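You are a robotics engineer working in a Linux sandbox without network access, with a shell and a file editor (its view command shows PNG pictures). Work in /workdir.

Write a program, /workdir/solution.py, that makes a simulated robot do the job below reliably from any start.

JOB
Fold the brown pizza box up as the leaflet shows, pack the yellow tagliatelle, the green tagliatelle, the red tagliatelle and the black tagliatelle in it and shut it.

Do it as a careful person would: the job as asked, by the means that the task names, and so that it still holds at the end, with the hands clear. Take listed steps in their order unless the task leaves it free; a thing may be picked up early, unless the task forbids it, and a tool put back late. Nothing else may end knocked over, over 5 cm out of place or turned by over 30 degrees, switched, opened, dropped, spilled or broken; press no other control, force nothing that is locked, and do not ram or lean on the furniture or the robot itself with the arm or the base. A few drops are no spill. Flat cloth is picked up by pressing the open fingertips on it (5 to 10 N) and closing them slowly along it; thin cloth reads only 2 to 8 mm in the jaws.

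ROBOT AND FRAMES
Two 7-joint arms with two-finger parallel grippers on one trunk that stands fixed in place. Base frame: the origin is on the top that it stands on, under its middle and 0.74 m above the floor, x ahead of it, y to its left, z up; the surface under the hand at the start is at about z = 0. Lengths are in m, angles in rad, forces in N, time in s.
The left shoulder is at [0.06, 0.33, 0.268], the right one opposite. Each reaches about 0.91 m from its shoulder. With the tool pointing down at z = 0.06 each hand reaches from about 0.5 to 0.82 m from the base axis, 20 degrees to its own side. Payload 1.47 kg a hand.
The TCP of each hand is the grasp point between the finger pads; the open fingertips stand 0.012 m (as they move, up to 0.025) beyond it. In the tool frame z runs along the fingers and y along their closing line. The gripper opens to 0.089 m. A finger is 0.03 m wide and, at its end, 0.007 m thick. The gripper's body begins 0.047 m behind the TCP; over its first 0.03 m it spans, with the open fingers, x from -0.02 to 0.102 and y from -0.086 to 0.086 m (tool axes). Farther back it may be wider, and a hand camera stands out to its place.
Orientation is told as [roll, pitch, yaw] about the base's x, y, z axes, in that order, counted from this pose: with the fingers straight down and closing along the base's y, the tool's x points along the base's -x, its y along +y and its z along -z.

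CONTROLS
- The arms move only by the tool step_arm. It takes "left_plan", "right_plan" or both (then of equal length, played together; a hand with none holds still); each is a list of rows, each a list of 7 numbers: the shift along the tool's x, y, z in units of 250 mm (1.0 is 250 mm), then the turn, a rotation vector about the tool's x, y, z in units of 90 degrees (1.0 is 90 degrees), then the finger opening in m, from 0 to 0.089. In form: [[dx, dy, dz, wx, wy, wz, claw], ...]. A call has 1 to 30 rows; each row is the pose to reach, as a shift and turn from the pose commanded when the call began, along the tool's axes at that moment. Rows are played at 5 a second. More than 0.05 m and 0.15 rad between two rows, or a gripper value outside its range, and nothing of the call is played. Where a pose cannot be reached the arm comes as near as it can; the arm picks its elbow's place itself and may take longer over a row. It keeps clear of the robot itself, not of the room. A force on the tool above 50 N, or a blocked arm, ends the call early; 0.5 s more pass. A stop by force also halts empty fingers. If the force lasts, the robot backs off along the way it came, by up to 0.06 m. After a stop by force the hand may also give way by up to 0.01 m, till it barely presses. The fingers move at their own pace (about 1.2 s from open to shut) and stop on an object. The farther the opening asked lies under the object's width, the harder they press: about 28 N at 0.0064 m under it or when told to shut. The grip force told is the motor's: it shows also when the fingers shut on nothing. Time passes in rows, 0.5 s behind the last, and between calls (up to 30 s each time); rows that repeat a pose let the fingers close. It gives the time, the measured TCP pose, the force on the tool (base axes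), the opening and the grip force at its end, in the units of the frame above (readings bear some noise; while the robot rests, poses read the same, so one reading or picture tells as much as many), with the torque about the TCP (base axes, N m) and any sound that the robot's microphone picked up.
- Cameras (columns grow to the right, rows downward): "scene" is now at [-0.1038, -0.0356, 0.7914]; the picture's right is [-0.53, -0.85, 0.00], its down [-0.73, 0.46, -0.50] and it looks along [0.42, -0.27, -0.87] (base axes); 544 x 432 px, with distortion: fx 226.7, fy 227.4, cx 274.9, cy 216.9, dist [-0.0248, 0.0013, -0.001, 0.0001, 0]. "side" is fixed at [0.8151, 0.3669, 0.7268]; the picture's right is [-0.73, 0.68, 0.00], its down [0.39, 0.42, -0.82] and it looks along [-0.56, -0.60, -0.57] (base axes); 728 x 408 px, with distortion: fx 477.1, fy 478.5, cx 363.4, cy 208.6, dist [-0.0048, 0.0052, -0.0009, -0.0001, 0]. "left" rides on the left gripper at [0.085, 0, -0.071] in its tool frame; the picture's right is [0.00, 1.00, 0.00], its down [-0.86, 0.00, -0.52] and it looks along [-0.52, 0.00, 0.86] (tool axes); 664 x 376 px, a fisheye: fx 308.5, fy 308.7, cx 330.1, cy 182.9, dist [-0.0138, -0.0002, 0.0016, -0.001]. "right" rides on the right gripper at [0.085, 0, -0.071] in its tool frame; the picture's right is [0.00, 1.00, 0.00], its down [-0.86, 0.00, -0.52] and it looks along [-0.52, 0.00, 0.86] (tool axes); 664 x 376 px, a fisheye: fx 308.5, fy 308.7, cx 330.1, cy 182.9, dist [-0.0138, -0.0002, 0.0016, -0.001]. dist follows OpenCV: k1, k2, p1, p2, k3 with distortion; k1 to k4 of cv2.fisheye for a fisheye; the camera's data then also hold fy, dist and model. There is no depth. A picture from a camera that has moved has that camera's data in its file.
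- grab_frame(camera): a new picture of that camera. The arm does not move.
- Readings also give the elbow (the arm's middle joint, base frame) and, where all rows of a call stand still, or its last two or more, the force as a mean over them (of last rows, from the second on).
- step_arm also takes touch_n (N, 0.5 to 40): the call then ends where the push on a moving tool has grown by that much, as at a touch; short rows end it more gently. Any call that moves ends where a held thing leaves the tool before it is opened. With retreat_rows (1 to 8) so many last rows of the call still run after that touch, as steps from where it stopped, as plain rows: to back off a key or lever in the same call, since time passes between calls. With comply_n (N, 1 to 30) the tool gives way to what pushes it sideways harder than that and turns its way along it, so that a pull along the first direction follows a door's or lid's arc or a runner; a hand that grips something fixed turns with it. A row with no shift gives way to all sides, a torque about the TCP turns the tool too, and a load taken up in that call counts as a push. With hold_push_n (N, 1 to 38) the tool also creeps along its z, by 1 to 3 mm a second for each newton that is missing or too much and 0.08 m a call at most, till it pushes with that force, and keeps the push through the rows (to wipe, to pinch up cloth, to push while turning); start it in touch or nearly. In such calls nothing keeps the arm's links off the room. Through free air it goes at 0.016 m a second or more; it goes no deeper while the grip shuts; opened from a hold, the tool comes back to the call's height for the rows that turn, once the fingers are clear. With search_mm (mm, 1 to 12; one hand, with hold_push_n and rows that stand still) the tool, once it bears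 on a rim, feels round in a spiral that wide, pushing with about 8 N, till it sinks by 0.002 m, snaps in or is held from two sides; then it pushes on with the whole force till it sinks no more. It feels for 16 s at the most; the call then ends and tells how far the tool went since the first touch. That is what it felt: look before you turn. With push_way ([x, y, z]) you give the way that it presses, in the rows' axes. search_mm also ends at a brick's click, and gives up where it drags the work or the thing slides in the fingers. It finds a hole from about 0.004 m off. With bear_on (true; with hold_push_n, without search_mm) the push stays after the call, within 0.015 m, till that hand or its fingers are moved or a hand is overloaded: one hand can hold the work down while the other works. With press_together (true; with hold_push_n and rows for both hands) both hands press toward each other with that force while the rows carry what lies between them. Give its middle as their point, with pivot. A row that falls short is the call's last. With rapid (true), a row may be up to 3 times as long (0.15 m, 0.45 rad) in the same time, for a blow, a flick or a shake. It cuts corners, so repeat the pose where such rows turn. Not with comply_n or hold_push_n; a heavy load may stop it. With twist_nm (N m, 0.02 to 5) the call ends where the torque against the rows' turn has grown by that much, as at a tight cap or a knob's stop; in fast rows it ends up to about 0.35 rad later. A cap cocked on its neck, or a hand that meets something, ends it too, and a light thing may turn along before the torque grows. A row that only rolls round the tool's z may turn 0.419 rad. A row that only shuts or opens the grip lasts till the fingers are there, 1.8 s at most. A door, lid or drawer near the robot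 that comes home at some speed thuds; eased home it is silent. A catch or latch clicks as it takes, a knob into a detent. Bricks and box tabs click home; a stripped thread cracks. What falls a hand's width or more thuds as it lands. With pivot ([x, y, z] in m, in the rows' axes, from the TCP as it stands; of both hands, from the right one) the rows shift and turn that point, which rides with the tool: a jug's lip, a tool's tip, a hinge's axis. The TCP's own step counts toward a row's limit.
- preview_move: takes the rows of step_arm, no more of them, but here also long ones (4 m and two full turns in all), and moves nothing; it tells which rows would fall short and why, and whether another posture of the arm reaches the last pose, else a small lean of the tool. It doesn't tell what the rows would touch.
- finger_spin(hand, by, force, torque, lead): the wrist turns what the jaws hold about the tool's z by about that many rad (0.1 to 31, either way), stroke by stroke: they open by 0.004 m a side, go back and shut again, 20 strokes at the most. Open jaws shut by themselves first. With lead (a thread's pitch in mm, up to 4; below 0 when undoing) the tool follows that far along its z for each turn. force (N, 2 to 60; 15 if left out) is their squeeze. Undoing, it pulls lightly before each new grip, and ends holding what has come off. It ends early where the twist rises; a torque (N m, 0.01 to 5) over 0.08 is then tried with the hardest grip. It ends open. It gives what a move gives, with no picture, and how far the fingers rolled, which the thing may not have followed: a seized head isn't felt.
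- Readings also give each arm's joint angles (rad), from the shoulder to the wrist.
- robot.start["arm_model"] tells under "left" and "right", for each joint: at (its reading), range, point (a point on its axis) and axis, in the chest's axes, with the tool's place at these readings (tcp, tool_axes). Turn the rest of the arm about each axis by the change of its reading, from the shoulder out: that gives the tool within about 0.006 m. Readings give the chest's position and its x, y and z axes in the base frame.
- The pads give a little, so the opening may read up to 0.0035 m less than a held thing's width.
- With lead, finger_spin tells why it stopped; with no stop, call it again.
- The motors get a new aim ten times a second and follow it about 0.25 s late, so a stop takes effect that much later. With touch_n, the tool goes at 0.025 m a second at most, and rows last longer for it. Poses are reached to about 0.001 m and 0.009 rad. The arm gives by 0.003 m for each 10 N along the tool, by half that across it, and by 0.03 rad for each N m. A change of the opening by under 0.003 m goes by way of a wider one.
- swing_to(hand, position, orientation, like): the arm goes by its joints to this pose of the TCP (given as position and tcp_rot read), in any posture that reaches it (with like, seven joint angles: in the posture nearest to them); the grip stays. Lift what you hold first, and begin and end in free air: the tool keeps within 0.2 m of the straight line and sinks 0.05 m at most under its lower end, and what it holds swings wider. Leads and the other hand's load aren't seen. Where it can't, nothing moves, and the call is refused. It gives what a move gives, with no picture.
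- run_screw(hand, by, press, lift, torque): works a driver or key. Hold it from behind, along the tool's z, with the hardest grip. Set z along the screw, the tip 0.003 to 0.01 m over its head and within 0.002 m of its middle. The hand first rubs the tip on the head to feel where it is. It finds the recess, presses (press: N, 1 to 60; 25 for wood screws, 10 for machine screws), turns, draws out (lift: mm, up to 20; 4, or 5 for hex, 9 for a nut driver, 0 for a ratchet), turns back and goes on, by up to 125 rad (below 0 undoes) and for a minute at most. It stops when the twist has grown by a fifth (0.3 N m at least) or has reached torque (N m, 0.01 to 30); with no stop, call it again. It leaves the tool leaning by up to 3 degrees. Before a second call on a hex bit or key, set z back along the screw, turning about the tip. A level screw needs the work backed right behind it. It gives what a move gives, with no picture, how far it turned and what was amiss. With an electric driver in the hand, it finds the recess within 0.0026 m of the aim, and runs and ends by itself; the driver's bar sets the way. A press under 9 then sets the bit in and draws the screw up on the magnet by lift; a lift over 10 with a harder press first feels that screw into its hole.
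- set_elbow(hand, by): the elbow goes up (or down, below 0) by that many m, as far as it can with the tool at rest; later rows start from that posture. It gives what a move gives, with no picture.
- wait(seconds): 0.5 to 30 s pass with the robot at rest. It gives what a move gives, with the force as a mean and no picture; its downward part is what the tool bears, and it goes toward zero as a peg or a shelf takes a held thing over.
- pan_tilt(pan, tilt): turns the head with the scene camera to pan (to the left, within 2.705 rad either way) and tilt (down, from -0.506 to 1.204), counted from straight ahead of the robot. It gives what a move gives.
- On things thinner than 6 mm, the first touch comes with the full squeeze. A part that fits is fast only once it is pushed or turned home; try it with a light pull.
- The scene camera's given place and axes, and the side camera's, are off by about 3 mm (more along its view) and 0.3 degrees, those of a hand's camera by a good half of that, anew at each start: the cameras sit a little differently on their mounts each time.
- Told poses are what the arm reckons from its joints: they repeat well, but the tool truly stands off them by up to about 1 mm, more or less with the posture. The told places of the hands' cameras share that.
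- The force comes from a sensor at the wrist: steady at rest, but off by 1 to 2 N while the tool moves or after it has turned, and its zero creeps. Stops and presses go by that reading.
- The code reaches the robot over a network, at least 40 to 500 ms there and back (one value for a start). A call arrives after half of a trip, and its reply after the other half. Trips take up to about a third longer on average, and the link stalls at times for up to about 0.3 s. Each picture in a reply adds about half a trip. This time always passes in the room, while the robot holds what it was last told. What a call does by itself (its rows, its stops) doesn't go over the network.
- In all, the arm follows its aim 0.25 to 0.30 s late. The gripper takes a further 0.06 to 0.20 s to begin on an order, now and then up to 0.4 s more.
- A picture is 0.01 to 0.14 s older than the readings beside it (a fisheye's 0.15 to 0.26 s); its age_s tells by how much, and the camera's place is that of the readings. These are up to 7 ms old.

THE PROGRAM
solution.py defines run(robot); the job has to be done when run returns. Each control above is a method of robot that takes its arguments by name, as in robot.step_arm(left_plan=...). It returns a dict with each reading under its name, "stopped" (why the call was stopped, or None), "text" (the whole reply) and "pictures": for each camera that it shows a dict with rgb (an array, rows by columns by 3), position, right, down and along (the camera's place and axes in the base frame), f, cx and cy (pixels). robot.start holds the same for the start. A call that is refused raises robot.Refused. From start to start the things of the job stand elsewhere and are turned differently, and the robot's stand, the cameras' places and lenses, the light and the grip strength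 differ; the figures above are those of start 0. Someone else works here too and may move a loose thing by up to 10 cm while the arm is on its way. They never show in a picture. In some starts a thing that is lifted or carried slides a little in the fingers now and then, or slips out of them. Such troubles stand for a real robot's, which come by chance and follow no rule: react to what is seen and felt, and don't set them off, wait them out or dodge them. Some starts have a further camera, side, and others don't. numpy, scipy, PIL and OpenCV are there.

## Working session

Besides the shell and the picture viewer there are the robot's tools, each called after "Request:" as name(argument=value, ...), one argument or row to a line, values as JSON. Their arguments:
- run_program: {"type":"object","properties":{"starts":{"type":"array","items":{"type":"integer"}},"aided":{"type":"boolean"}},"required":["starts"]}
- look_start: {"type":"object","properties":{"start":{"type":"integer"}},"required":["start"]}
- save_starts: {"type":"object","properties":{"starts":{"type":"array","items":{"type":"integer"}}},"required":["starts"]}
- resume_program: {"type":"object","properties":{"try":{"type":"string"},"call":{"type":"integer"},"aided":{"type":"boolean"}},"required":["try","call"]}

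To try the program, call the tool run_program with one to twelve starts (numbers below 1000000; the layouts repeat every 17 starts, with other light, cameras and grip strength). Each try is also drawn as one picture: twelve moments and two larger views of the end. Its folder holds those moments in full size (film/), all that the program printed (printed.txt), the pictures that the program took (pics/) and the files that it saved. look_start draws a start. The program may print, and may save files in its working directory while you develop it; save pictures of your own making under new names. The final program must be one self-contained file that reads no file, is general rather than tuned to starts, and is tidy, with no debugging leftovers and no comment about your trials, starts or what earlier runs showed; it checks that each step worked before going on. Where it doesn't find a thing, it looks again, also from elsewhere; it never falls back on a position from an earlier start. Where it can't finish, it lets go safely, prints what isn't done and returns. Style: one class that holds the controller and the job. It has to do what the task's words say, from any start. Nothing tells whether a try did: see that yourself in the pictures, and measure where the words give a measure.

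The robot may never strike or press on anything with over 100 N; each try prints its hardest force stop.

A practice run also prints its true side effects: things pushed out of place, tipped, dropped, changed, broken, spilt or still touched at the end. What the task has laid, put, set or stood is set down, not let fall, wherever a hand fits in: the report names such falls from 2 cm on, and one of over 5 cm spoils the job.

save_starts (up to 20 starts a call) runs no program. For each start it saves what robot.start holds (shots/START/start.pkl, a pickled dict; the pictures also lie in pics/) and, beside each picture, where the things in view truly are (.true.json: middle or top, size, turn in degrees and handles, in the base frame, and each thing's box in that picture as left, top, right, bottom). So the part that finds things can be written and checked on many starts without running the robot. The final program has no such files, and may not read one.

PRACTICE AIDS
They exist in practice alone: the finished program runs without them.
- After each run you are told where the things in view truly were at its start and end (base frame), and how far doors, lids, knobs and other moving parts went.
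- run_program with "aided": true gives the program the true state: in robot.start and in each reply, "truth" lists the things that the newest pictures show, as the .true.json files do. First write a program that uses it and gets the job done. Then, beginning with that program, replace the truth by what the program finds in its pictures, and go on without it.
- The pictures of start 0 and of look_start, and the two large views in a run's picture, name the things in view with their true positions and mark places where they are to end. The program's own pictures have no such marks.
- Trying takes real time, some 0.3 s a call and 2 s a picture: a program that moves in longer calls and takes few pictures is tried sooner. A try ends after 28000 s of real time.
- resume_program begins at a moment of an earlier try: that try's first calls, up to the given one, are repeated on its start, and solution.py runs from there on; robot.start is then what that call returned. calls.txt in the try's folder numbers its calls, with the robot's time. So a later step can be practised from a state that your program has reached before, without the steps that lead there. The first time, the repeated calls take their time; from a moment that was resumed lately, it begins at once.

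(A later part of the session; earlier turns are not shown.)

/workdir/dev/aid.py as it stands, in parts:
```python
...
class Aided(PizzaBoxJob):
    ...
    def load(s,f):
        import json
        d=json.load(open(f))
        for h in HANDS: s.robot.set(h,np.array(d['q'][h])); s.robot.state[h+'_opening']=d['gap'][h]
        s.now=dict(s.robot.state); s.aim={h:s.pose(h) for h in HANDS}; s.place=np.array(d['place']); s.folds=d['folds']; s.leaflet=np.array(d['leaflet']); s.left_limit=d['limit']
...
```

```bash
cd /workdir && cat src/d_act.py dev/aid.py dev/mk.sh
```

```text
    def arrange(self, goals, gaps):
        """Swings the arms to their goal postures and sets their openings; tells whether that worked."""
        for hand, gap in gaps.items():
            if gap < self.aim[hand][2] - 0.003:
                self.grip(hand, gap)
        swings = self.schedule(goals)
        try:
            if swings is None or not all(self.swing(hand, q) for hand, q in swings):
                return False
        except self.robot.Refused as refusal:
            self.log("refused", refusal)
            return False
        for hand, gap in gaps.items():
            if gap > self.aim[hand][2] + 0.003:
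                self.grip(hand, gap)
        return True

    def solo_plans(self, strokes, hands=HANDS, handicap=0.0):
        """Ways to play one of the strokes with one hand, best first: (cost, hand, stroke, goals)."""
        plans = []
        for hand in hands:
            for cost, which, q, swept in self.postures(hand, strokes, 6, handicap):
                for rest in self.waiting_postures(OTHER[hand], swept)[:1]:
                    shift = np.abs(rest - self.joints(OTHER[hand])).max()
                    plans.append((cost + 0.15 * shift + 0.2 * (shift > 0), hand, which, {hand: q, OTHER[hand]: rest}))
        return sorted(plans, key=lambda plan: plan[0])

    def duo_plans(self, place, strokes, holds, handicap=0.0):
        """Ways to play a stroke while the other hand holds the box: (cost, hand, stroke, goals, hold)."""
        handicap = np.broadcast_to(handicap, (len(strokes), len(holds)))
        strokes, holds = ([[placed(place, pose) for pose in path] for path in paths] for paths in (strokes, holds))
        plans = []
        for hand in HANDS:
            ways = self.postures(hand, strokes, 24, handicap.min(1))
            props = self.postures(OTHER[hand], holds, 160) if ways else []
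            if props:
                gaps = self.pair_gaps(hand, ways, props)
                extra = (handicap - handicap.min(1, keepdims=True))[np.ix_([w[1] for w in ways], [w[1] for w in props])]
                cost = np.array([way[0] for way in ways])[:, None] + [way[0] for way in props] + crowding(gaps) + extra
                for i, j in enumerate(np.where(gaps > 0, cost, np.inf).argmin(1)):
                    if gaps[i, j] > 0:
                        plans.append((cost[i, j], hand, ways[i][1], {hand: ways[i][2], OTHER[hand]: props[j][2]}, props[j][1]))
        return sorted(plans, key=lambda plan: plan[0])

    # ---- strokes, in the box frame ----

    def hold_strokes(self, points, away_from):
        """Ways to press the shut fingertips on one of the points."""
        holds = []
        for point in points:
            point = np.array([*point, CARD])
            away = unit((point - away_from) * [1, 1, 0])
            for lean, yaw in itertools.product((0.0, 0.3), np.arange(6) * np.pi / 3):
                rot = turn(np.cross(Z, away), lean) @ upright(turn(Z, yaw) @ away)
                touch = tip_pose(point + Z * (np.abs(rot[2, :2]) @ [0.013, 0.006]), rot, 0.0)
                hold = [raised(touch, 0.085), touch]
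                if self.box_gap(hand_balls(*touch)[2:], HAND_RADII[2:], (0, 0, 0)) > 0.003:
                    holds.append(hold)
        return holds

    def press(self, hand, hold, push):
        """Presses on the box with the given push (box frame)."""
        touch, wanted = placed(self.place, hold[1]), -turn(Z, self.place[2]) @ push
        self.touch = touch
        self.move(hand, [raised(touch, 0.008)])
        self.move(hand, [raised(touch, push[2] / 7000)], step=0.007)
        for _ in range(4):
            error = self.force(hand) - wanted
            self.log("press", hand, self.force(hand))
            if np.linalg.norm(error) < 0.13 * np.linalg.norm(wanted):
                return True
            p, rot, gap = self.aim[hand]
            self.move(hand, [(p + np.clip(error / 3000, -0.005, 0.005), rot, gap)])
        return self.force(hand)[2] > wanted[2] / 2

    def let_go(self, hand):
        self.move(hand, [raised(self.touch, -0.004), raised(self.touch, 0.002), raised(self.touch, 0.085)])

    def withdraw(self, hand, height=0.09):
        """Takes a hand straight up till its fingertips are at the given height."""
        p, rot, gap = self.aim[hand]
        rise = height - (p + rot[:, 2] * fingertip(gap))[2]
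        if rise > 0.002:
            self.move(hand, [raised(self.aim[hand], rise)])

    def edge_stroke(self, crease, out, face, path):
        """A hand's poses for a path (outward from a crease, up) of the lower edge of one of its faces."""
        kind, sign = face
        if kind == "pad":
            rot, gap, offset = turn(np.cross(out, Z), -0.04) @ upright(sign * out), WIDE, [0, sign * WIDE / 2, 0]
        else:
            rot, gap = turn(np.cross(out, Z), 0.015) @ upright(sign * np.cross(Z, out)), 0.0
            offset = [sign * 0.015, 0, 0]
        return [tip_pose(crease + u * out + z * Z - rot @ offset, rot, gap) for u, z in path]

    def push_path(self, length, start, end):
        """The path of a finger's edge that pushes a flap, raised to the start angle, over to the end angle."""
        path = [(length * np.cos(t) + CARD / 2 * np.sin(t), max(0.003, length * np.sin(t) - 0.017 + 0.004 * t))
                for t in np.radians(np.linspace(start, 80, 5))]
        grip = length - 0.012
        for t in np.radians(np.linspace(92, end, 5)):
            path.append((grip * np.cos(t) + CARD / 2 * np.sin(t), CARD / 2 + grip * np.sin(t) - CARD / 2 * np.cos(t)))
        return path

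    def engage(self, strokes, holds, handicap, push):
        """Brings one hand to a stroke's start and presses the box down with the other."""
        for cost, hand, which, goals, hold in self.duo_plans(self.place, strokes, holds, handicap)[:4]:
            self.log("plan", round(cost, 2), hand, which, holds[hold][1][0])
            if self.arrange(goals, {hand: strokes[which][0][2], OTHER[hand]: 0.0}):
                self.press(OTHER[hand], holds[hold], push)
                return hand, which
        return None, None

    def pry(self, hand, poses, length, way, preload=17):
        """Pushes hard against a flat flap's edge and carries it up by friction."""
        self.move(hand, poses([(length + 0.007, 0.01)]))
        self.move(hand, poses([(length + 0.007, -0.0012)]), step=0.006)
        floor = (self.pose(hand)[0] - poses([(length, 0)])[0][0])[2]
        low = floor - 0.0008
        self.log("floor", round(floor, 4), self.force(hand))
        reach = length - 0.004
        self.move(hand, poses([(length + 0.001, low), (reach, low)]), step=0.006)
        for _ in range(3):
            short = preload - self.force(hand) @ way
            self.log("edge", round(reach - length, 4), self.force(hand), (self.pose(hand)[0] - self.aim[hand][0]) * 1000)
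            if short < 5:
                break
            reach -= min(0.005, short / 2800)
            self.move(hand, poses([(reach, low)]))
        give = (self.pose(hand)[0] - self.aim[hand][0]) @ way
        shift = reach + give - length
        radius = length - give - max(0, preload - self.force(hand) @ way) / 2800
        arc = [(shift + radius * np.cos(t), floor + CARD / 2 * (1 - np.cos(t)) + radius * np.sin(t))
               for t in np.radians([3, 8, 15, 24, 34, 45, 55])]
        self.move(hand, poses(arc))
        self.log("arc", round(shift, 4), self.force(hand), self.force(OTHER[hand]))
        return shift

    def fold_flap(self, name, angle, offsets, hold_points, faces=(("pad", 1), ("pad", -1), ("rim", 1), ("rim", -1))):
        _, crease, out, outline = PANELS[name]
        length, along = ((outline - crease) @ out).max(), np.cross(Z, out)
        path = self.push_path(length, 25, angle)
        sketch = [(length + 0.008, 0.09), (length + 0.008, 0), path[2], path[5], path[7], path[-1], (path[-1][0], 0.09)]
        options = [(crease * [1, 1, 0] + offset * along, out, face) for offset in offsets for face in faces]
        strokes = [self.edge_stroke(*option, sketch) for option in options]
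        holds = self.hold_strokes(hold_points, crease)
        lever = np.array([[(hold[1][0] + hold[1][1][:, 2] * 0.024 - option[0]) @ along for hold in holds] for option in options])
        hand, which = self.engage(strokes, holds, (lever / 0.05) ** 2, 7 * out - HOLD_FORCE * Z)
        if hand is None:
            return False
        self.log(options[which])
        way, shift = turn(Z, self.place[2]) @ out, 0.0
        place = self.place.copy()

        def poses(points):
            return [placed(place, pose) for pose in self.edge_stroke(*options[which], [(u + shift, z) for u, z in points])]

        shift = self.pry(hand, poses, length, way)
        around = [((length + 0.006) * np.cos(t), (length + 0.006) * np.sin(t)) for t in np.radians([55, 40, 25])]
        self.move(hand, poses(around + [(length + 0.008, 0.012), (length + 0.004, 0.004)]))
        self.move(hand, poses(path))
        self.log("over", self.force(hand))
        self.probe("folded", (hand,))
        self.move(hand, poses([(path[-1][0] + 0.012, 0.06), (path[-1][0] + 0.02, 0.09)]))
        self.let_go(OTHER[hand])
        return True

    def slide(self, goal, walls):
        """Takes the box by one of its standing walls and slides it to another place."""
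        strokes = []
        for (point, out), finger in itertools.product(walls, (1, -1)):
            rot = upright(finger * out)
            over, shut = tip_pose([*point, 0.02] + 0.006 * out, rot, 0.05), tip_pose([*point, 0.02] + 0 * out, rot, 0.0)
            strokes.append([placed(self.place, raised(over, 0.07)), placed(self.place, over), placed(self.place, shut),
                            placed((np.array(self.place) + goal) / 2, shut), placed(goal, shut), placed(goal, over),
                            placed(goal, raised(over, 0.07))])
        for cost, hand, which, goals in self.solo_plans(strokes)[:4]:
            self.log("slide", round(cost, 2), hand, which)
            if self.arrange(goals, {hand: 0.05}):
                stroke = strokes[which]
                self.move(hand, stroke[1:2])
                self.move(hand, [stroke[2]] * 5)
                self.log("pinch", self.now[hand + "_opening"], self.force(hand))
                self.move(hand, stroke[3:5], step=0.02, turn_step=0.08)
                self.grip(hand, 0.05)
                self.move(hand, stroke[5:])
                self.place = np.array(goal)
                return True
        return False

    def ear_stroke(self, name, yaw, angle):
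        """A shut hand's sweep that turns an ear inward about its upright crease."""
        side, crease, out, _ = PANELS[name]
        rot, shift = panel_frames((0, 0, 0), self.folds)[side]
        up, inward = rot @ PANELS[side][2], rot @ Z
        foot = rot @ (PANELS[side][1] + crease * Y) + shift + 0.016 * up
        tool = turn(up, yaw) @ np.column_stack([np.cross(out, -up), out, -up])
        poses = []
        for t, clear in [(0, 0.008)] + [(t, 0) for t in np.radians(np.linspace(10, angle, 9))]:
            along, normal = out * np.cos(t) + inward * np.sin(t), inward * np.cos(t) - out * np.sin(t)
            corner = tool[:, :2] @ (np.tanh(6 * normal @ tool[:, :2]) * [0.015, 0.011])
            poses.append(tip_pose(foot + 0.038 * along - (CARD / 2 + clear) * normal - corner, tool, 0.0))
        last = poses[-1][0] - 0.012 * normal
        return [(poses[0][0] + 0.07 * up, tool, 0.0), *poses, (last + 0.012 * up, tool, 0.0), (last + 0.07 * up, tool, 0.0)]

    def fold_ear(self, name, angle):
        strokes = [self.ear_stroke(name, yaw, angle) for yaw in np.arange(8) * np.pi / 4]
        crease = PANELS[name][1]
        points = [(x, y) for x in (-0.055, 0, 0.055) for y in (-0.06, 0, 0.06) if np.hypot(x - crease[0], y - crease[1]) > 0.15]
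        holds = self.hold_strokes(points, crease)
        hand, which = self.engage(strokes, holds, 0.0, -15 * Z)
        if hand is None:
            return False
        stroke = [placed(self.place, pose) for pose in strokes[which]]
        self.move(hand, stroke[1:-2], step=0.025)
        self.log("ear", self.force(hand))
        self.probe("ear", (hand,))
        self.move(hand, stroke[-2:])
        self.let_go(OTHER[hand])
        return True

    def roll_stroke(self, sign, path):
        """A hand's poses for a path of its inner fingertip: outward from the front crease, up, lean, opening."""
        poses = []
        for u, z, lean, gap in path:
            rot = turn(X, np.radians(lean)) @ upright(sign * Y)
            poses.append(tip_pose([0, -0.0965 - u / 1000, z / 1000], rot, gap / 1000, sign))
        return poses

    def straddle(self, front, top, inner):
        """Where the fingertips stand that hold the front's three creases at these angles (see roll_stroke)."""
        ways = [np.array([np.cos(t), np.sin(t)]) for t in np.radians(np.cumsum([front, top, inner]))]
        normals = [np.array([way[1], -way[0]]) for way in ways]
        outer = [0, 1.5] + 43 * ways[0] + 1.5 * normals[0]
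        tip = [0, 1.5] + 53.6 * ways[0] + 6.6 * ways[1] + 35 * ways[2] + 1.5 * normals[2]
        lean = np.clip(np.arctan2(tip[1] - outer[1], outer[0] - tip[0]), 0, np.radians(52))
        gap = (outer - tip) @ normals[0] / (normals[0] @ [np.cos(lean), -np.sin(lean)])
        return (*tip, np.degrees(lean), gap)

    def roll_front(self, stop=None):
        crease, length = np.array([0, -0.1534, 0]), 0.0526
        curl = [(122, 25, 0, 0), (118, 4, 0, 0), (106, 16, 5, 0), (95, 42, 12, 0), (77, 63, 22, 0), (46, 79, 38, 25),
                (21, 80, 50, 62), (7, 68, 50, 62), (6, 67, 50, 48), (5, 66, 50, 42)]
        rise = [(5 * np.cos(t) - 66 * np.sin(t), 5 * np.sin(t) + 66 * np.cos(t), 50 - np.degrees(t), 42) for t in np.radians([12, 24, 34])]
        tuck = [(-38, 52, 10, 41), (-36, 40, 5, 39), (-30, 28, 0, 32), (-22, 22, 0, 24), (-14, 20, 0, 16), (-8, 20, 0, 9), (-3.3, 20, 0, 0)]
        leave = [(-20, 20, 0, 34), (-20, 90, 0, 34)]
        strokes = [self.edge_stroke(crease, -Y, ("pad", -sign), [(length + 0.008, 0.09), (length + 0.008, 0)])
                   + self.roll_stroke(sign, [curl[4], curl[6], rise[1], tuck[-1], leave[-1]]) for sign in (1, -1)]
        holds = self.hold_strokes([(x, 0.072) for x in (-0.02, 0, 0.02)], crease)
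        hand, which = self.engage(strokes, holds, 0.0, -7 * Y - HOLD_FORCE * Z)
        if hand is None:
            return False
        sign, place = (1, -1)[which], self.place.copy()

        def poses(points):
            return [placed(place, pose) for pose in self.edge_stroke(crease, -Y, ("pad", -sign), points)]

        def play(path, tag):
            self.move(hand, [placed(place, pose) for pose in self.roll_stroke(sign, path)], step=0.015, turn_step=0.1)
            self.log(tag, self.force(hand), self.now[hand + "_opening"])
            self.probe(tag, (hand,))

        self.pry(hand, poses, length, turn(Z, place[2]) @ -Y)
        self.move(hand, poses([((length + 0.008) * np.cos(t), (length + 0.008) * np.sin(t)) for t in np.radians([55, 40])] + [(length + 0.02, 0.04)]))
        self.move(hand, [placed(place, pose) for pose in self.roll_stroke(sign, [(70, 65, 0, 89), (100, 65, 0, 0), (122, 65, 0, 0)])])
        play(curl[:2], "under")
        play(curl[2:6], "up")
        play(curl[6:8], "curl")
        play(curl[8:], "catch")
        play(rise, "rise")
        play(tuck[:3], "tuck")
        play(tuck[3:], "home")
        play(leave, "left")
        self.let_go(OTHER[hand])
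        return True


import time
np.set_printoptions(linewidth=200,suppress=True,precision=3)
class Aided(PizzaBoxJob):
    def __init__(s,robot,leaflet=None):
        if 'arm_model' not in robot.start: robot.start['arm_model']=ARM_MODEL
        s.known={}
        super().__init__(robot)
        if leaflet is not None: s.leaflet=np.array([leaflet[0],leaflet[1],np.radians(leaflet[2])])
        s.digest(robot.start.get('truth',[])); s.t0=time.time()
    def log(s,*a): print('%.0f'%s.now['clock'],*a)
    def digest(s,truth):
        d={t['name']:t for t in truth}; s.known.update(d)
        if 'leaflet' in d: s.leaflet=np.array([*d['leaflet']['centre'][:2],np.radians(d['leaflet']['yaw'])])
        for k,t in d.items():
            if 'now' in t: s.folds[k[16:]]=t['now']
        if 'brown pizza box' in d:
            b=d['brown pizza box']; o=np.array(b['centre'][:2]); yaw=np.radians(b['yaw'])
            num=0;den=0
            for k,t in d.items():
                if 'pivot' in t:
                    n=k[16:]; R,sh=panel_frames((0,0,0),s.folds)[n]
                    if n in('lid flap','lid','wall top','back wall','front wall'):
                        m=(R@PANELS[n][1]+sh)[:2]; v=np.array(t['pivot'][:2])-o; w=m@m
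                        num+=w*wrap(np.arctan2(v[1],v[0])-np.arctan2(m[1],m[0])-yaw); den+=w
            s.place=np.array([*o,yaw+num/(den+0.005)])
        return d
    def probe(s,tag='',cams=('scene',)):
        d={}
        for c in cams: d.update(s.digest(s.robot.grab_frame(camera=c).get('truth',[])))
        b=d.get('brown pizza box',{})
        short=lambda n:''.join(w[0] for w in n.split()).upper()
        s.log('TRUTH',tag,s.place*[1,1,57.3],'z',b.get('centre',[0,0,0])[2],'tilt',b.get('tilt'),' '.join('%s=%.0f'%(short(k[16:]),t['now']) for k,t in sorted(d.items()) if 'now' in t and abs(t['now'])>1.5),'click' if 'click' in s.heard else '','(%.0fs)'%(time.time()-s.t0))
    def move(s,hand,poses,*a,**k):
        ok=super().move(hand,poses,*a,**k)
        if not ok: s.log('NOT OK',hand,s.now['stopped'],[l for l in s.now['text'].split('\n') if 'reach' in l])
        return ok
    def dump(s,tag=''):
        import json
        json.dump(dict(q={h:s.joints(h).tolist() for h in HANDS},gap={h:s.aim[h][2] for h in HANDS},place=np.array(s.place).tolist(),folds=s.folds,leaflet=np.array(s.leaflet).tolist(),limit=s.left_limit),open('state_%03d%s.json'%(s.now['clock'],tag),'w'))
    def load(s,f):
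        import json
        d=json.load(open(f))
        for h in HANDS: s.robot.set(h,np.array(d['q'][h])); s.robot.state[h+'_opening']=d['gap'][h]
        s.now=dict(s.robot.state); s.aim={h:s.pose(h) for h in HANDS}; s.place=np.array(d['place']); s.folds=d['folds']; s.leaflet=np.array(d['leaflet']); s.left_limit=d['limit']
    def schedule(s,goals):
        r=super().schedule(goals)
        if r is None and not hasattr(s.robot,'set'): s.dump()
        return r
#!/bin/bash
cd /workdir; cat src/*.py dev/model.py dev/aid.py $1 > solution.py; python -c "import ast;ast.parse(open('solution.py').read())"
```

```bash
cd /workdir && cat dev/x1.py dev/x2.py dev/x3.py; cat dev/vis.py dev/ov.py dev/mont.py dev/fake.py; ls runs; ls start0/pics; ls runs/*024*; cat comp.txt | head -20
```

```text
def run(robot):
    j=Aided(robot,(0.533,-0.173,-95)); j.place=np.array([0.262,-0.018,0.005])
    j.folds={'right side':59,'left side':63,'right front ear':74,'right back ear':84,'left back ear':77}
    j.fold_ear('left front ear',160); j.probe('lfe')
    j.folds.setdefault('left front ear',80)
    j.slide((0.285,-0.02,0.17),[((s*0.0916,y),s*X) for y in(-0.02,0.02) for s in(1,-1)]); j.probe('slid',('scene','left','right'))
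    j.roll_front(); j.probe('end',('scene','right'))
def run(robot):
    j=Aided(robot,(0.51,-0.165,-94)); j.place=np.array([0.11,-0.164,0.0326]); place=j.place.copy(); hand='left'
    crease=np.array([0.0916,0.03,0]); L=0.053
    def P(points): return [placed(place,p) for p in j.edge_stroke(crease,X,('rim',-1),points)]
    def at(deg,grip=0.041):
        t=np.radians(deg); return (grip*np.cos(t)+0.0015*np.sin(t),0.0015+grip*np.sin(t)-0.0015*np.cos(t))
    def rel(tag):
        j.move(hand,P([at(140),at(120),at(100),(0.012,0.041),(0.03,0.038)]),step=0.01); j.probe(tag,(hand,))
    def push(deg):
        j.move(hand,P([(0.003,0.041),at(110),at(130),at(145),at(deg)]),step=0.015); j.log('push',deg,j.force(hand)); j.probe('',(hand,))
    j.now=robot.wait(seconds=30); j.probe('held',(hand,)); rel('after 30 s')
    j.now=robot.wait(seconds=15); j.probe('15 s later',(hand,))
    push(147); j.now=robot.wait(seconds=20); rel('after 50 s')
def run(robot):
    j=Aided(robot,(0.467,-0.085,-88)); h='left'; j.probe('begin')
    R0=j.aim[h][1]; out=-X
    finger=1 if R0[:,1]@out>0 else -1
    def W(pose): return placed(j.place,pose)
    def pad(u,z,roll=-0.04):
        rot=turn(np.cross(out,Z),roll)@upright(finger*out)
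        return W(tip_pose(out*(0.1446+u)+Z*z,rot,WIDE,finger))
    def narrow(u,z,roll=0.0):
        rot=turn(np.cross(out,Z),roll)@upright(np.cross(Z,out)*sg)
        return W(tip_pose(out*(0.1446+u+0.015)+Z*z,rot,0.0))
    def trial(P,F,tag):
        ref=P(0,0)[0]; R=P(0,0)[1]; way=turn(Z,j.place[2])@out
        j.move(h,[P(0.005,0.012)]); j.move(h,[P(0.004,-0.0007)],step=0.005); f0=j.force(h); z0=(j.pose(h)[0]-ref)[2]
        zs=[0,0,0,0,0,0,0,1,2.5,4,6,8,10,12,14,16,18]; us=[2,0,-1,-2,-2,-2,-2]+[-2]*10
        j.move(h,[P(u/1000-0.053*(1-np.cos(np.arcsin(z/53))),z/1000-0.0005) for u,z in zip(us,zs)],hold_push_n=F,push_way=(R.T@-way).tolist())
        at=j.pose(h)[0]-ref
        j.digest(robot.grab_frame(camera=h).get('truth',[]))
        print(tag,F,'%.1f'%j.now['clock'],'f0',f0,'%.1f'%(z0*1000),'F',j.force(h),'H',j.force('right'),'u %.1f z %.1f'%(at@way*1000,at[2]*1000),'ANGLE',j.folds['left side'],j.place*[1,1,57.3])
        j.aim[h]=j.pose(h); p,R,g=j.aim[h]
        j.move(h,[(p+way*0.02,R,g)],step=0.01); j.aim[h]=(*j.pose(h)[:2],g)
        j.digest(robot.grab_frame(camera=h).get('truth',[])); print('   released',j.folds['left side'])
        j.move(h,[P(0.012,0.03),P(-0.02,0.03),P(-0.02,0.002,-0.01),P(-0.02,0.002,-0.01),P(-0.02,0.015)],step=0.02)
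    trial(pad,7,'pad'); trial(pad,5,'pad'); trial(pad,10,'pad')
    sg=-1 if (turn(Z,np.pi/2)@R0)[:,1]@np.cross(Z,out)<0 else 1
    sg=-sg
    j.move(h,[raised(j.aim[h],0.05)]); j.grip(h,0.0); j.move(h,[narrow(0.005,0.06)]); print(j.aim[h][1][:,0],j.joints(h))
    trial(narrow,7,'narrow'); trial(narrow,5,'narrow'); trial(narrow,10,'narrow')
import numpy as np,cv2,json,glob,pickle
def load(f):
    c=json.load(open(f[:-4]+'.json'))
    for k in('position','right','down','along','dist'): c[k]=np.array(c[k],float)
    c['rgb']=cv2.imread(f)[:,:,::-1].copy(); return c
def project(c,P):
    d=np.asarray(P,float)-c['position']; x=d@c['right'];y=d@c['down'];z=d@c['along']; k=c['dist']
    if c['model']=='fisheye':
        r=np.hypot(x,y)+1e-12; t=np.arctan2(r,z); t2=t*t
        s=t*(1+t2*(k[0]+t2*(k[1]+t2*(k[2]+t2*k[3]))))/r
        u,v=x*s,y*s; ok=t<1.05
    else:
        ok=z>0.02; z=np.where(ok,z,1); x=x/z;y=y/z; r2=x*x+y*y; ok&=r2<3
        g=1+r2*(k[0]+r2*(k[1]+r2*k[4])); u=x*g+2*k[2]*x*y+k[3]*(r2+2*x*x); v=y*g+k[2]*(r2+2*y*y)+2*k[3]*x*y
    u=c['cx']+c['f']*u; v=c['cy']+c['fy']*v
    H,W=c['rgb'].shape[:2]
    return u,v,ok&(u>=0)&(v>=0)&(u<=W-1)&(v<=H-1)
def ortho(c,o,yaw,xr,yr,res,z=0.003):
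    # image: columns = box x, rows = -box y
    xs=np.arange(xr[0],xr[1],res); ys=np.arange(yr[1],yr[0],-res); X,Y=np.meshgrid(xs,ys)
    cs,sn=np.cos(yaw),np.sin(yaw)
    P=np.stack([o[0]+cs*X-sn*Y,o[1]+sn*X+cs*Y,X*0+z],-1)
    u,v,ok=project(c,P)
    im=cv2.remap(c['rgb'],u.astype('f4'),v.astype('f4'),cv2.INTER_CUBIC); im[~ok]=0
    return im
def grid(im,xr,yr,res,step=0.02):
    im=im.copy()
    for x in np.arange(np.ceil(xr[0]/step)*step,xr[1],step):
        u=int(round((x-xr[0])/res)); cv2.line(im,(u,0),(u,6),(255,0,0),1); cv2.putText(im,'%d'%round(x*1000),(u-10,16),0,0.33,(255,255,0),1)
        for y in np.arange(np.ceil(yr[0]/step)*step,yr[1],step):
            v=int(round((yr[1]-y)/res)); cv2.circle(im,(u,v),1,(255,0,0),-1)
    for y in np.arange(np.ceil(yr[0]/step)*step,yr[1],step):
        v=int(round((yr[1]-y)/res)); cv2.putText(im,'%d'%round(y*1000),(0,v+4),0,0.33,(255,255,0),1)
    return im
import sys; sys.path.insert(0,'/workdir/dev')
from vis import *
def line(im,c,a,b,col,s):
    P=np.linspace(a,b,30); u,v,ok=project(c,P)
    for i in range(29):
        if ok[i] and ok[i+1]: cv2.line(im,(int(u[i]*s+s/2),int(v[i]*s+s/2)),(int(u[i+1]*s+s/2),int(v[i+1]*s+s/2)),col,1)
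def ray(c,u,v):
    x=(u-c['cx'])/c['f']; y=(v-c['cy'])/c['fy']
    if c['model']=='fisheye':
        r=np.hypot(x,y); t=r; k=c['dist']
        for _ in range(5): t=r/(1+t*t*(k[0]+t*t*(k[1]+t*t*(k[2]+t*t*k[3]))))
        d=np.array([x/r*np.sin(t),y/r*np.sin(t),np.cos(t)])
    else:
        p=cv2.undistortPoints(np.array([[[u,v]]],float),np.array([[c['f'],0,c['cx']],[0,c['fy'],c['cy']],[0,0,1]]),c['dist'])[0,0]; d=np.r_[p,1]; d/=np.linalg.norm(d)
    return d[0]*c['right']+d[1]*c['down']+d[2]*c['along']
def tri(obs):
    A=np.zeros((3,3));b=np.zeros(3)
    for c,u,v in obs:
        d=ray(c,u,v); M=np.eye(3)-np.outer(d,d); A+=M; b+=M@c['position']
    return np.linalg.solve(A,b)
import sys,cv2,numpy as np,glob,os
def mont(files,out,cols=2,scale=1.0,rot=False):
    ims=[]
    for f in files:
        im=cv2.imread(f)
        if rot: im=im[::-1,::-1].copy()
        im=cv2.resize(im,None,fx=scale,fy=scale,interpolation=cv2.INTER_CUBIC if scale>1 else cv2.INTER_AREA)
        cv2.putText(im,os.path.basename(f)[:-4],(5,16),0,0.55,(0,0,255),2); ims.append(im)
    H=max(i.shape[0] for i in ims);W=max(i.shape[1] for i in ims)
    ims=[cv2.copyMakeBorder(i,0,H-i.shape[0],0,W-i.shape[1],0) for i in ims]
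    while len(ims)%cols: ims.append(ims[0]*0)
    cv2.imwrite(out,np.vstack([np.hstack(ims[i:i+cols]) for i in range(0,len(ims),cols)]))
if __name__=='__main__':
    mont(sys.argv[3:],'/workdir/pics/m.png',int(sys.argv[1]),float(sys.argv[2]))
import sys,pickle,json,glob,time
import numpy as np
class Fake:
    class Refused(Exception): pass
    def __init__(s,n,ns):
        s.ns=ns; s.start=pickle.load(open('/workdir/shots/%d/start.pkl'%n,'rb')); tr={}
        for f in glob.glob('/workdir/shots/%d/pics/*.true.json'%n):
            for t in json.load(open(f))['things']: tr[t['name']]=t
        s.start['truth']=list(tr.values()); s.state=dict(s.start); s.state['truth']=[]; s.arms={h:ns['read_arm'](s.start,h) for h in('left','right')}
    def set(s,h,q):
        p,R=s.ns['forward'](s.arms[h],q)[:2]; s.state[h+'_joint angles']=list(q); s.state[h+'_position']=list(p)
        s.state[h+'_tcp_rot']=list(s.ns['Rotation'].from_matrix(R@s.ns['TOOL_DOWN']).as_euler('xyz'))
    def swing_to(s,hand,position,orientation,like):
        s.state['clock']+=0.9+np.abs(np.array(like)-s.state[hand+'_joint angles']).max()/0.88; s.set(hand,np.array(like)); return dict(s.state)
    def step_arm(s,left_plan=None,right_plan=None,**kw):
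        Rot=s.ns['Rotation']
        for h,rows in(('left',left_plan),('right',right_plan)):
            if rows is None: continue
            q=np.array(s.state[h+'_joint angles']); p,R=s.ns['forward'](s.arms[h],q)[:2]
            for r in rows: q=s.ns['follow'](s.arms[h],q,p+R@np.array(r[:3])*0.25,R@Rot.from_rotvec(np.array(r[3:6])*np.pi/2).as_matrix())
            s.set(h,q); s.state[h+'_opening']=rows[-1][6]; s.state['clock']+=0.6+0.2*len(rows); s.state[h+'_contact_force']=[0,0,25]
        return dict(s.state)
    def grab_frame(s,camera): return {'truth':[]}
if __name__=='__main__':
    ns={}; exec(compile(open('/workdir/solution.py').read(),'/workdir/solution.py','exec'),ns); ns['run'](Fake(int(sys.argv[1]),ns))
002_start0
003_start0
004_start2
005_start2
006_start2
007_start2
008_start2
009_start11
010_start11
011_start11
012_start0
012_start14
012_start3
012_start6
013_start11
014_start11
015_start11
016_start11
017_start11
018_start10
018_start11
018_start15
018_start2
019_start2
020_start2
021_start2
022_start2
023_start2
024_start2
025_start2
026_start2
027_start2
000_left.json
000_left.png
000_right.json
000_right.png
000_scene.json
000_scene.png
000_side.json
000_side.png
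calls.txt
film
film.png
pics
printed.txt
solution.py
['left', [0.522, 0.182, 0.199, 1.74, -0.038, 1.22, -2.41], [0, 0, 25], [0.0, 0.0, 0.0], [0.00019608296406503634, -0.0004026925100925668, 0.0003081632582130345], [-0.0003041215583798724, -0.0005236597651040187, -0.0011018446012659726]]
['left', [1.8854179973041851, 0.10217195627760921, -0.6742900952555176, 2.607304784343583, 0.14422327221488315, 0.45850823499902543, -2.7767513751819286], [0, 0, 25], [0.0, 0.0, 0.0], [1.586096295969064e-07, 6.040046207633765e-08, -7.460871075115616e-08], [1.061735973555547e-07, -3.869377894289912e-07, 1.7160594056696198e-07]]
['left', [1.86533341265293, 0.16397584934402495, -0.636589177945391, 2.6050944880843767, 0.242845180998073, 0.41510561361095033, -2.848669494191575], [0, 0, 25], [0.0, 0.0, 0.0], [1.6435018762583908e-07, 6.20737661827242e-08, -7.446321404272482e-08], [1.0618057683644231e-07, -3.8697231014913295e-07, 1.716119332041342e-07]]
['left', [1.860941746395688, 0.17251971128296711, -0.6295985482972679, 2.6044332609075633, 0.2566629774965614, 0.40926058597316506, -2.8587643955732727], [0, 0, 25], [0.0, 0.0, 0.0], [1.6516700676594276e-07, 6.230348381652817e-08, -7.445343157622131e-08], [1.061814898609682e-07, -3.8697495744339714e-07, 1.716124327645265e-07]]
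['left', [1.8562830369280463, 0.1810102192472155, -0.6223280810977883, 2.6036884931960227, 0.2704058343891759, 0.4034784834264526, -2.8688129856560174], [0, 0, 25], [0.0, 0.0, 0.0], [1.6598443403070817e-07, 6.25324422798279e-08, -7.444504635314986e-08], [1.0618231400479563e-07, -3.8697721192462565e-07, 1.7161285737461096e-07]]
['left', [1.851369343692696, 0.18944509096410966, -0.6147950266229019, 2.602861687437505, 0.28405534595783105, 0.39775508203745585, -2.8788030481574554], [0, 0, 25], [0.0, 0.0, 0.0], [1.6680242556632585e-07, 6.276072467281679e-08, -7.44379932311745e-08], [1.061830368674685e-07, -3.8697909962863424e-07, 1.716132114533521e-07]]
['left', [1.846213383270245, 0.19782271648443112, -0.6070169528848377, 2.6019544156278087, 0.2975950269947332, 0.3920861177378462, -2.888723747332594], [0, 0, 25], [0.0, 0.0, 0.0], [1.6762093399402822e-07, 6.298841420671053e-08, -7.443219341221607e-08], [1.0618365035013391e-07, -3.8698064917842565e-07, 1.7161350118146334e-07]]
['right', [-0.180387678591267, -0.11821821167804501, 0.873590276027826, 2.846301666056647, 0.29752896324939754, 0.41629659323094165, 2.0771868271056024], [0, 0, 25], [0.0, 0.0, 0.0], [-4.344243659248903e-08, -9.055582920747263e-07, 9.038233842184606e-07], [-2.0450955132237135e-07, -3.423896353571718e-06, -3.380241164369175e-07]]
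['right', [-0.22924714627361356, -0.04528990046979048, 0.896332212638702, 2.850779708538589, 0.18283405985419324, 0.3535615001446347, 2.1572474863044495], [0, 0, 25], [0.0, 0.0, 0.0], [-1.033962770957686e-08, -9.130338087803835e-07, 9.149900258818844e-07], [-2.0157170879832884e-07, -3.4241570519019193e-06, -3.378192178736373e-07]]
['right', [-0.19235739723012804, -0.07658587779780922, 0.9059437096106134, 2.875605674802682, 0.2611645974679002, 0.35211048778190424, 2.1281279466656136], [0, 0, 25], [0.0, 0.0, 0.0], [-8.978217336252925e-09, -9.094007812626703e-07, 8.772916803342218e-07], [-2.0156851835617065e-07, -3.4241576370108854e-06, -3.378189205477248e-07]]
['right', [-0.18059943077581359, -0.08544570528652047, 0.9074431422187641, 2.8820784162131643, 0.2829581625898448, 0.35259476512291343, 2.12027698865892], [0, 0, 25], [0.0, 0.0, 0.0], [-8.889663893896227e-09, -9.083967892620226e-07, 8.670157900288883e-07], [-2.0156603045857956e-07, -3.4241578950353476e-06, -3.378186588626138e-07]]
['right', [-0.16838203494726864, -0.09419830206721676, 0.9085924688179997, 2.888444077790722, 0.3043895148630924, 0.3532509680520037, 2.1128483955374295], [0, 0, 25], [0.0, 0.0, 0.0], [-8.810275731185868e-09, -9.074003966547117e-07, 8.567563513414006e-07], [-2.0155987072949203e-07, -3.4241580979764267e-06, -3.378180710290935e-07]]
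['right', [0.2780130135706949, -0.5180901058204717, 0.8704322786265496, 3.028925401401188, 0.7740576174102748, 0.6313460491017489, 2.067496859150164], [0, 0, 25], [0.0, 0.0, 0.0], [-9.811032988804591e-08, -8.739415859049249e-07, 5.689746544260132e-07], [-2.0149766858448204e-07, -3.42417618688755e-06, -3.378158652881246e-07]]
['right', [0.19871740487523235, -0.6771892987544575, 0.7332520564595778, 2.9419323421568704, 0.6255920309663935, 0.8703688664610579, 2.02681835984128], [0, 0, 25], [0.0, 0.0, 0.0], [-2.7200281280115313e-07, -8.744262482152099e-07, 6.712891147675482e-07], [-2.0113253178930614e-07, -3.4244271739794936e-06, -3.3796657746831554e-07]]
['right', [0.20217638713928437, -0.7264226113631423, 0.705161808689669, 2.9253937002907735, 0.6047492421529438, 0.9357221455727666, 2.0305054234245863], [0, 0, 25], [0.0, 0.0, 0.0], [-3.174302751485225e-07, -8.718590033818252e-07, 6.7110554125005e-07], [-2.0103331643793383e-07, -3.424452293751708e-06, -3.379449409766517e-07]]
['left', [1.9483682077518538, -0.1986814574188257, -0.7649499307164648, 2.5556413654247434, -0.2040629639001609, 0.7406752123948273, -2.516014699393404], [0, 0, 25], [0.0, 0.0, 0.0], [1.058780836060702e-07, 8.042550619924427e-08, -5.2035082936940924e-08], [5.51326637613786e-08, -3.966118442789178e-07, 1.7065429167102965e-07]]
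['left', [1.1071765164166258, 0.47463140835256423, 0.08608481704980031, 1.7477042583961448, -0.0494332664827688, 0.921426856206761, -0.4500000000000002], [0, 0, 25], [0.0, 0.0, 0.0], [0.0, 0.0, 0.0], [-2.796738751483406e-16, -1.1494201214153777e-16, 2.5430997403080016e-16]]
['left', [1.1123692895648676, 0.5909527390118365, 0.07798024307066463, 1.786043047405063, -0.0625865797199105, 0.7670613284498956, -0.4415184753634633], [0, 0, 25], [0.0, 0.0, 0.0], [-3.910563539655243e-10, 8.836624210140087e-10, -8.791359307203095e-11], [-2.9058060356734887e-10, -1.3850063832190887e-10, 9.927455302064993e-12]]
['left', [1.1197730815762803, 0.5796685932337021, 0.07972797167780868, 1.7989965427494916, -0.06301162804817563, 0.7654551254773843, -0.43178700681417287], [0, 0, 25], [0.0, 0.0, 0.0], [-3.913181445547309e-10, 8.841406773374416e-10, -8.890278790918416e-11], [-2.9058060356596903e-10, -1.385006383387419e-10, 9.927462300874933e-12]]
['left', [0.9442311141669663, 0.33965664613958396, 0.02987344467980065, 2.189664570471744, -0.017332661607138602, 0.6125535299951255, -0.5842093173319829], [0, 0, 25], [0.0, 0.0, 0.0], [-4.1861769606299504e-10, 9.320212934760264e-10, -1.1725399817752447e-10], [-3.037778917296603e-10, -1.4806111892217454e-10, 8.718693321233586e-12]]
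```

View /workdir/start0/pics/000_scene.png

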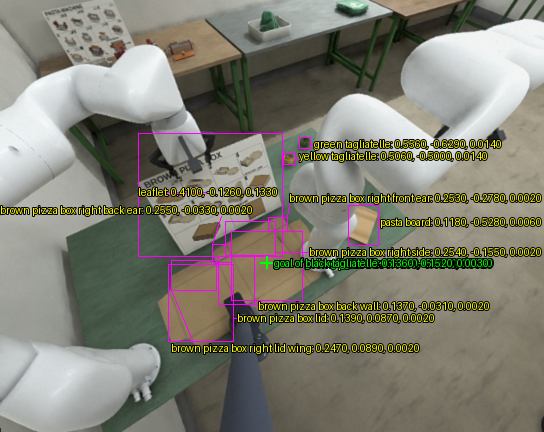

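View /workdir/start0/pics/000_side.png

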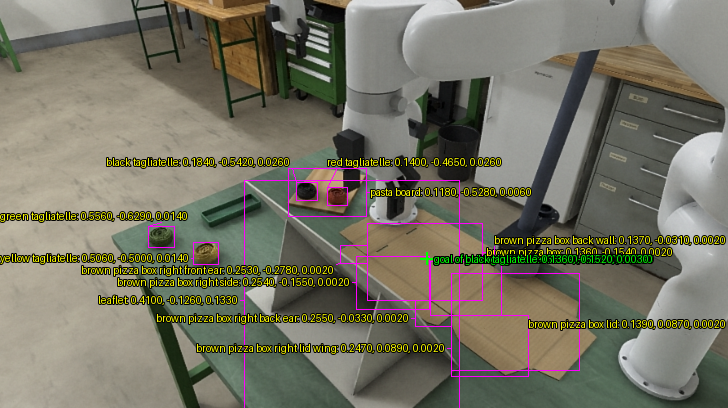

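```bash
cd /workdir && ls pics | head -50; for r in 024 025 026 027; do echo == $r; cat runs/${r}_start2/printed.txt | cut -c1-220 | tail -22; ls runs/${r}_start2/pics | tr '\n' ' '; done; cat runs/022_start2/calls.txt | head -130 | cut -c1-80 | awk 'NR%6==0'
```

```text
all_scene0.png
all_scene1.png
all_side0.png
all_side1.png
m.png
== 024
207 press left [-3.6 10.5 37.7]
210 floor -0.0001 [0.1 0.1 3.3]
211 edge -0.004 [  2.1 -15.4   3.8] [ 1.061 -7.108  0.4  ]
213 arc 0.0032 [ -0.3 -13.5  11.4] [-3.4  9.6 37. ]
218 under [ 1.2 -3.2  1.2] 0.0
218 TRUTH under [ 0.283 -0.023  9.653] z 0.001 tilt 0 IW=11 LBE=76 LFE=84 LS=59 RBE=83 RFE=75 RS=71  (62s)
221 up [ 1.2 -2.2  1.5] 0.0252
221 TRUTH up [ 0.283 -0.023  9.567] z 0.001 tilt 0 FW=34 IW=48 LBE=76 LFE=84 LS=59 RBE=83 RFE=75 RS=71 WT=14  (68s)
223 curl [ 2.2 -2.3  2.8] 0.0624
223 TRUTH curl [ 0.283 -0.023  9.602] z 0.001 tilt 0 FW=46 IW=86 LBE=76 LFE=85 LS=59 RBE=83 RFE=75 RS=71 WT=15  (72s)
225 catch [-0.2 -3.6  2.8] 0.0416
225 TRUTH catch [ 0.283 -0.023  9.696] z 0.001 tilt 0 FW=50 IW=90 LBE=76 LFE=90 LS=60 RBE=83 RFE=77 RS=70 WT=12  (78s)
228 rise [-1.3 -2.4  5. ] 0.0412
228 TRUTH rise [ 0.283 -0.023  9.681] z 0.001 tilt 0 FW=86 IW=88 LBE=76 LFE=145 LS=75 RBE=83 RFE=133 RS=79 WT=10  (85s)
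230 tuck [ 1.2 -6.1 12.1] 0.0403
230 TRUTH tuck [ 0.283 -0.023  9.71 ] z 0.001 tilt 0 FW=95 IW=77 LBE=76 LFE=120 LS=75 RBE=83 RFE=118 RS=78 WT=6  (93s)
237 home [ 0.9  2.8 12. ] 0.0389
237 TRUTH home [ 0.284 -0.024  9.572] z 0.001 tilt 0 FW=89 IW=81 LBE=76 LFE=110 LS=75 RBE=83 RFE=99 RS=77 WT=8  (105s)
240 NOT OK right stopped in row 1 (right hand): the held thing left the tool; the commanded pose is now the measured one []
240 left [-0.1 -1.4  4.8] 0.0397
240 TRUTH left [ 0.284 -0.024  9.6  ] z 0.002 tilt 0 FW=90 IW=78 LBE=76 LFE=107 LS=75 RBE=83 RFE=98 RS=77 WT=8  (110s)
242 TRUTH end [ 0.284 -0.024  9.6  ] z 0.002 tilt 0 FW=90 IW=78 LBE=76 LFE=107 LS=75 RBE=83 RFE=99 RS=77 WT=8  (116s)
174_right.json 174_right.png 176_right.json 176_right.png 178_right.json 178_right.png 181_right.json 181_right.png 183_right.json 183_right.png 185_right.json 185_right.png 188_right.json 188_right.png 190_right.json 190_right.png 192_scene.json 192_scene.png 193_right.json 193_right.png == 025
225 catch [ 1.3 -2.8  1.4] 0.0384 [ 8. 67. 52. 38.]
225 TRUTH  [ 0.283 -0.023  9.634] z 0.001 tilt 0 FW=48 IW=87 LBE=76 LFE=84 LS=59 RBE=83 RFE=75 RS=71 WT=12  (6s)
228 rise [ 0.7 -0.5  1. ] 0.0464 [-34.  75.  41.  46.]
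228 TRUTH  [ 0.283 -0.023  9.599] z 0.001 tilt 0 FW=89 IW=63 LBE=76 LFE=107 LS=61 RBE=83 RFE=102 RS=68 WT=6  (13s)
230 flat [-4.7  2.7 28. ] 0.0428 [-36.  54.  14.  39.]
230 TRUTH  [ 0.283 -0.023  9.659] z 0.001 tilt 0 FW=98 IW=64 LBE=76 LFE=125 LS=66 RBE=83 RFE=119 RS=72 WT=9  (20s)
232 NOT OK right stopped in row 4 (right hand): the force on the tool passed its limit at 51 N (the readings are from after the stop); the commanded pose is now the measured one []
232 35 [ 2.3 -0.4  3.2] 0.0433 [-33.  42.   0.  35.]
232 TRUTH  [ 0.284 -0.022  9.604] z 0.002 tilt 0 FW=96 IW=65 LBE=76 LFE=120 LS=67 RBE=83 RFE=113 RS=72 WT=8  (26s)
234 NOT OK right stopped in row 5 (right hand): the held thing left the tool; the commanded pose is now the measured one []
234 55 [-1.7 -2.   4.5] 0.0336 [-27.  31.   0.  28.]
234 TRUTH  [ 0.284 -0.021  9.715] z 0.002 tilt 0 FW=94 IW=64 LBE=76 LFE=110 LS=70 RBE=83 RFE=108 RS=71 WT=6  (32s)
236 83 [-2.6  5.6 28.4] 0.0372 [-12.  21.   0.  14.]
236 TRUTH  [ 0.286 -0.025  9.936] z 0.002 tilt 0 FW=96 IW=68 LBE=76 LFE=114 LS=71 RBE=83 RFE=112 RS=72 WT=6  (38s)
243 home [-0.1  3.6 20.3] 0.0359 [-3. 22.  0.  0.]
243 TRUTH  [ 0.286 -0.025  9.822] z 0.002 tilt 0 FW=91 IW=77 LBE=76 LFE=111 LS=73 RBE=83 RFE=108 RS=74 WT=6  (49s)
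246 open [ 0.6  4.6 14.8] 0.0412 [-20  22   0  34]
246 TRUTH  [ 0.286 -0.027  9.738] z 0.002 tilt 0 FW=95 IW=72 LBE=76 LFE=113 LS=74 RBE=83 RFE=111 RS=75 WT=8  (56s)
249 left [-0.1 -0.1  0.8] 0.0336 [-20  90   0  34]
249 TRUTH  [ 0.281 -0.006  9.361] z 0.002 tilt 0 FW=73 IW=55 LBE=76 LFE=84 LS=72 RBE=83 RFE=83 RS=71 WT=5  (65s)
181_right.json 181_right.png 183_right.json 183_right.png 185_right.json 185_right.png 187_right.json 187_right.png 189_right.json 189_right.png 191_right.json 191_right.png 194_right.json 194_right.png 196_right.json 196_right.png 198_right.json 198_right.png == 026
48 TRUTH held [ 0.11  -0.164  1.867] z 0.001 tilt 0 RBE=-7 RFE=-7 RS=138  (21s)
51 TRUTH after 12 s [ 0.11  -0.164  1.867] z 0.002 tilt 0 RS=82  (28s)
54 push 160 [12.7 10.5 20.1]
54 TRUTH  [ 0.11  -0.164  1.867] z 0.001 tilt 0 RBE=-27 RFE=-27 RS=147  (34s)
57 TRUTH rest [ 0.11  -0.164  1.867] z 0.002 tilt 0 RBE=-17 RFE=-17 RS=85  (41s)
60 push 172 [ 9.3  6.  16.3]
60 TRUTH  [ 0.11  -0.164  1.867] z 0.001 tilt 0 RBE=-76 RFE=-76 RS=161  (47s)
63 TRUTH rest [ 0.11  -0.164  1.867] z 0.002 tilt 0 RBE=-37 RFE=-37 RS=89  (52s)
66 push 184 [ 6.9 17.5 38. ]
66 TRUTH  [ 0.11  -0.164  1.867] z 0.001 tilt 0 RBE=-79 RFE=-79 RS=162  (59s)
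69 TRUTH rest [ 0.11  -0.164  1.867] z 0.002 tilt 0 RBE=-40 RFE=-40 RS=93  (65s)
030_left.json 030_left.png 032_left.json 032_left.png 035_left.json 035_left.png 037_left.json 037_left.png 040_left.json 040_left.png 042_left.json 042_left.png 045_left.json 045_left.png 047_left.json 047_left.png == 027
66 TRUTH held [ 0.11  -0.164  1.867] z 0.001 tilt 0 RBE=-7 RFE=-7 RS=138  (42s)
69 TRUTH after 30 s [ 0.11  -0.164  1.867] z 0.002 tilt 0 RS=82  (49s)
85 TRUTH 15 s later [ 0.111 -0.164  1.681] z 0.002 tilt 0 RS=82  (72s)
88 push 147 [8.2 4.3 8.9]
88 TRUTH  [ 0.111 -0.164  1.681] z 0.001 tilt 0 RBE=-17 RFE=-17 RS=143  (78s)
111 TRUTH after 50 s [ 0.11  -0.164  1.747] z 0.002 tilt 0 RBE=-12 RFE=-12 RS=87  (113s)
030_left.json 030_left.png 032_left.json 032_left.png 035_left.json 035_left.png 037_left.json 037_left.png 041_left.json 041_left.png 6 18.3 s step_arm
12 25.1 s step_arm
18 32.8 s step_arm
24 38.9 s grab_frame
30 50.3 s step_arm
36 57.7 s step_arm
42 71.8 s step_arm
48 78.3 s step_arm
54 87.5 s grab_frame
60 102.2 s swing_to
66 108.4 s step_arm
72 112.4 s grab_frame
78 120.5 s step_arm
84 128.9 s step_arm
90 137.0 s step_arm
96 144.9 s step_arm
102 158.1 s step_arm
108 167.1 s step_arm
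114 174.4 s step_arm
120 182.7 s grab_frame
```

```bash
cd /workdir && python - <<'E'
import json
d=json.load(open('shots/2/pics/000_scene.true.json'))
for t in d['things']: print({k:v for k,v in t.items() if k!='box'})
E
```

```text
{'name': 'brown pizza box', 'centre': [0.11, -0.165, 0.002], 'size': [0.183, 0.193, 0.003], 'yaw': 2.0, 'tilt': 0, 'foot_top_z': [0.0, 0.003]}
{'name': 'yellow tagliatelle', 'centre': [0.391, -0.491, 0.014], 'size': [0.055, 0.054, 0.028], 'yaw': 91.0, 'tilt': 0, 'foot_top_z': [0.0, 0.028]}
{'name': 'brown pizza box inside', 'top': [0.11, -0.163, 0.003], 'size': [0.156, 0.156], 'yaw': 2.0}
{'name': 'green tagliatelle', 'centre': [0.557, -0.528, 0.014], 'size': [0.055, 0.054, 0.028], 'yaw': 1.0, 'tilt': 0, 'foot_top_z': [0.0, 0.028]}
{'name': 'red tagliatelle', 'centre': [0.14, -0.466, 0.026], 'size': [0.055, 0.054, 0.028], 'yaw': 175.0, 'tilt': 0, 'foot_top_z': [0.012, 0.04]}
{'name': 'black tagliatelle', 'centre': [0.147, -0.554, 0.026], 'size': [0.055, 0.054, 0.028], 'yaw': -145.0, 'tilt': 0, 'foot_top_z': [0.012, 0.04]}
{'name': 'leaflet', 'centre': [0.51, -0.165, 0.133], 'size': [0.42, 0.193, 0.265], 'yaw': -94.0, 'tilt': 0, 'foot_top_z': [0.0, 0.265]}
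{'name': 'brown pizza box right back ear', 'centre': [0.224, -0.038, 0.002], 'handles': [[0.219, -0.016, 0.002]], 'moves': 'turns', 'axis': [1.0, 0.03, 0.0], 'pivot': [0.226, -0.068, 0.002], 'now': 0.0, 'shut_open': [90.0, 0.0]}
{'name': 'brown pizza box right side', 'centre': [0.228, -0.161, 0.002], 'moves': 'turns', 'axis': [0.03, -1.0, 0.0], 'pivot': [0.201, -0.162, 0.002], 'now': 0.0, 'shut_open': [90.0, 0.0]}
{'name': 'pasta board', 'centre': [0.093, -0.514, 0.006], 'size': [0.16, 0.2, 0.012], 'yaw': -85.0, 'tilt': 0, 'foot_top_z': [0.0, 0.012]}
{'name': 'brown pizza box right lid wing', 'centre': [0.21, 0.083, 0.002], 'handles': [[0.226, 0.096, 0.002]], 'moves': 'turns', 'axis': [0.03, -1.0, 0.0], 'pivot': [0.189, 0.079, 0.002], 'now': 0.0, 'shut_open': [90.0, 0.0]}
{'name': 'brown pizza box right front ear', 'centre': [0.232, -0.283, 0.002], 'handles': [[0.228, -0.306, 0.002]], 'moves': 'turns', 'axis': [-1.0, -0.03, 0.0], 'pivot': [0.231, -0.254, 0.002], 'now': -0.0, 'shut_open': [90.0, 0.0]}
{'name': 'brown pizza box back wall', 'centre': [0.106, -0.041, 0.002], 'moves': 'turns', 'axis': [1.0, 0.03, 0.0], 'pivot': [0.107, -0.068, 0.002], 'now': -0.0, 'shut_open': [90.0, 0.0]}
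{'name': 'crumb tray', 'centre': [0.37, -0.62, 0.01], 'size': [0.148, 0.056, 0.02], 'yaw': -3.0, 'tilt': 0, 'foot_top_z': [0.0, 0.02]}
{'name': 'brown pizza box lid', 'centre': [0.102, 0.077, 0.002], 'moves': 'turns', 'axis': [1.0, 0.03, 0.0], 'pivot': [0.105, -0.015, 0.002], 'now': 0.0, 'shut_open': [90.0, 0.0]}
```

```bash
cd /workdir && python dev/mont.py 3 0.8 runs/025_start2/pics/18[1357]_right.png runs/025_start2/pics/19[18]_right.png; ls runs/*/pics/* | grep -i -c png; ls runs/002_start0/pics runs/003_start0/pics | head -40
```

```text
301
runs/002_start0/pics:
000_left.json
000_left.png
000_right.json
000_right.png
000_scene.json
000_scene.png
000_side.json
000_side.png
003_left.json
003_left.png
005_left.json
005_left.png
008_left.json
008_left.png
010_left.json
010_left.png
012_left.json
012_left.png
015_left.json
015_left.png
017_left.json
017_left.png
019_left.json
019_left.png

runs/003_start0/pics:
000_left.json
000_left.png
000_right.json
000_right.png
000_scene.json
000_scene.png
000_side.json
000_side.png
007_scene.json
007_scene.png
009_scene.json
009_scene.png
011_scene.json
```

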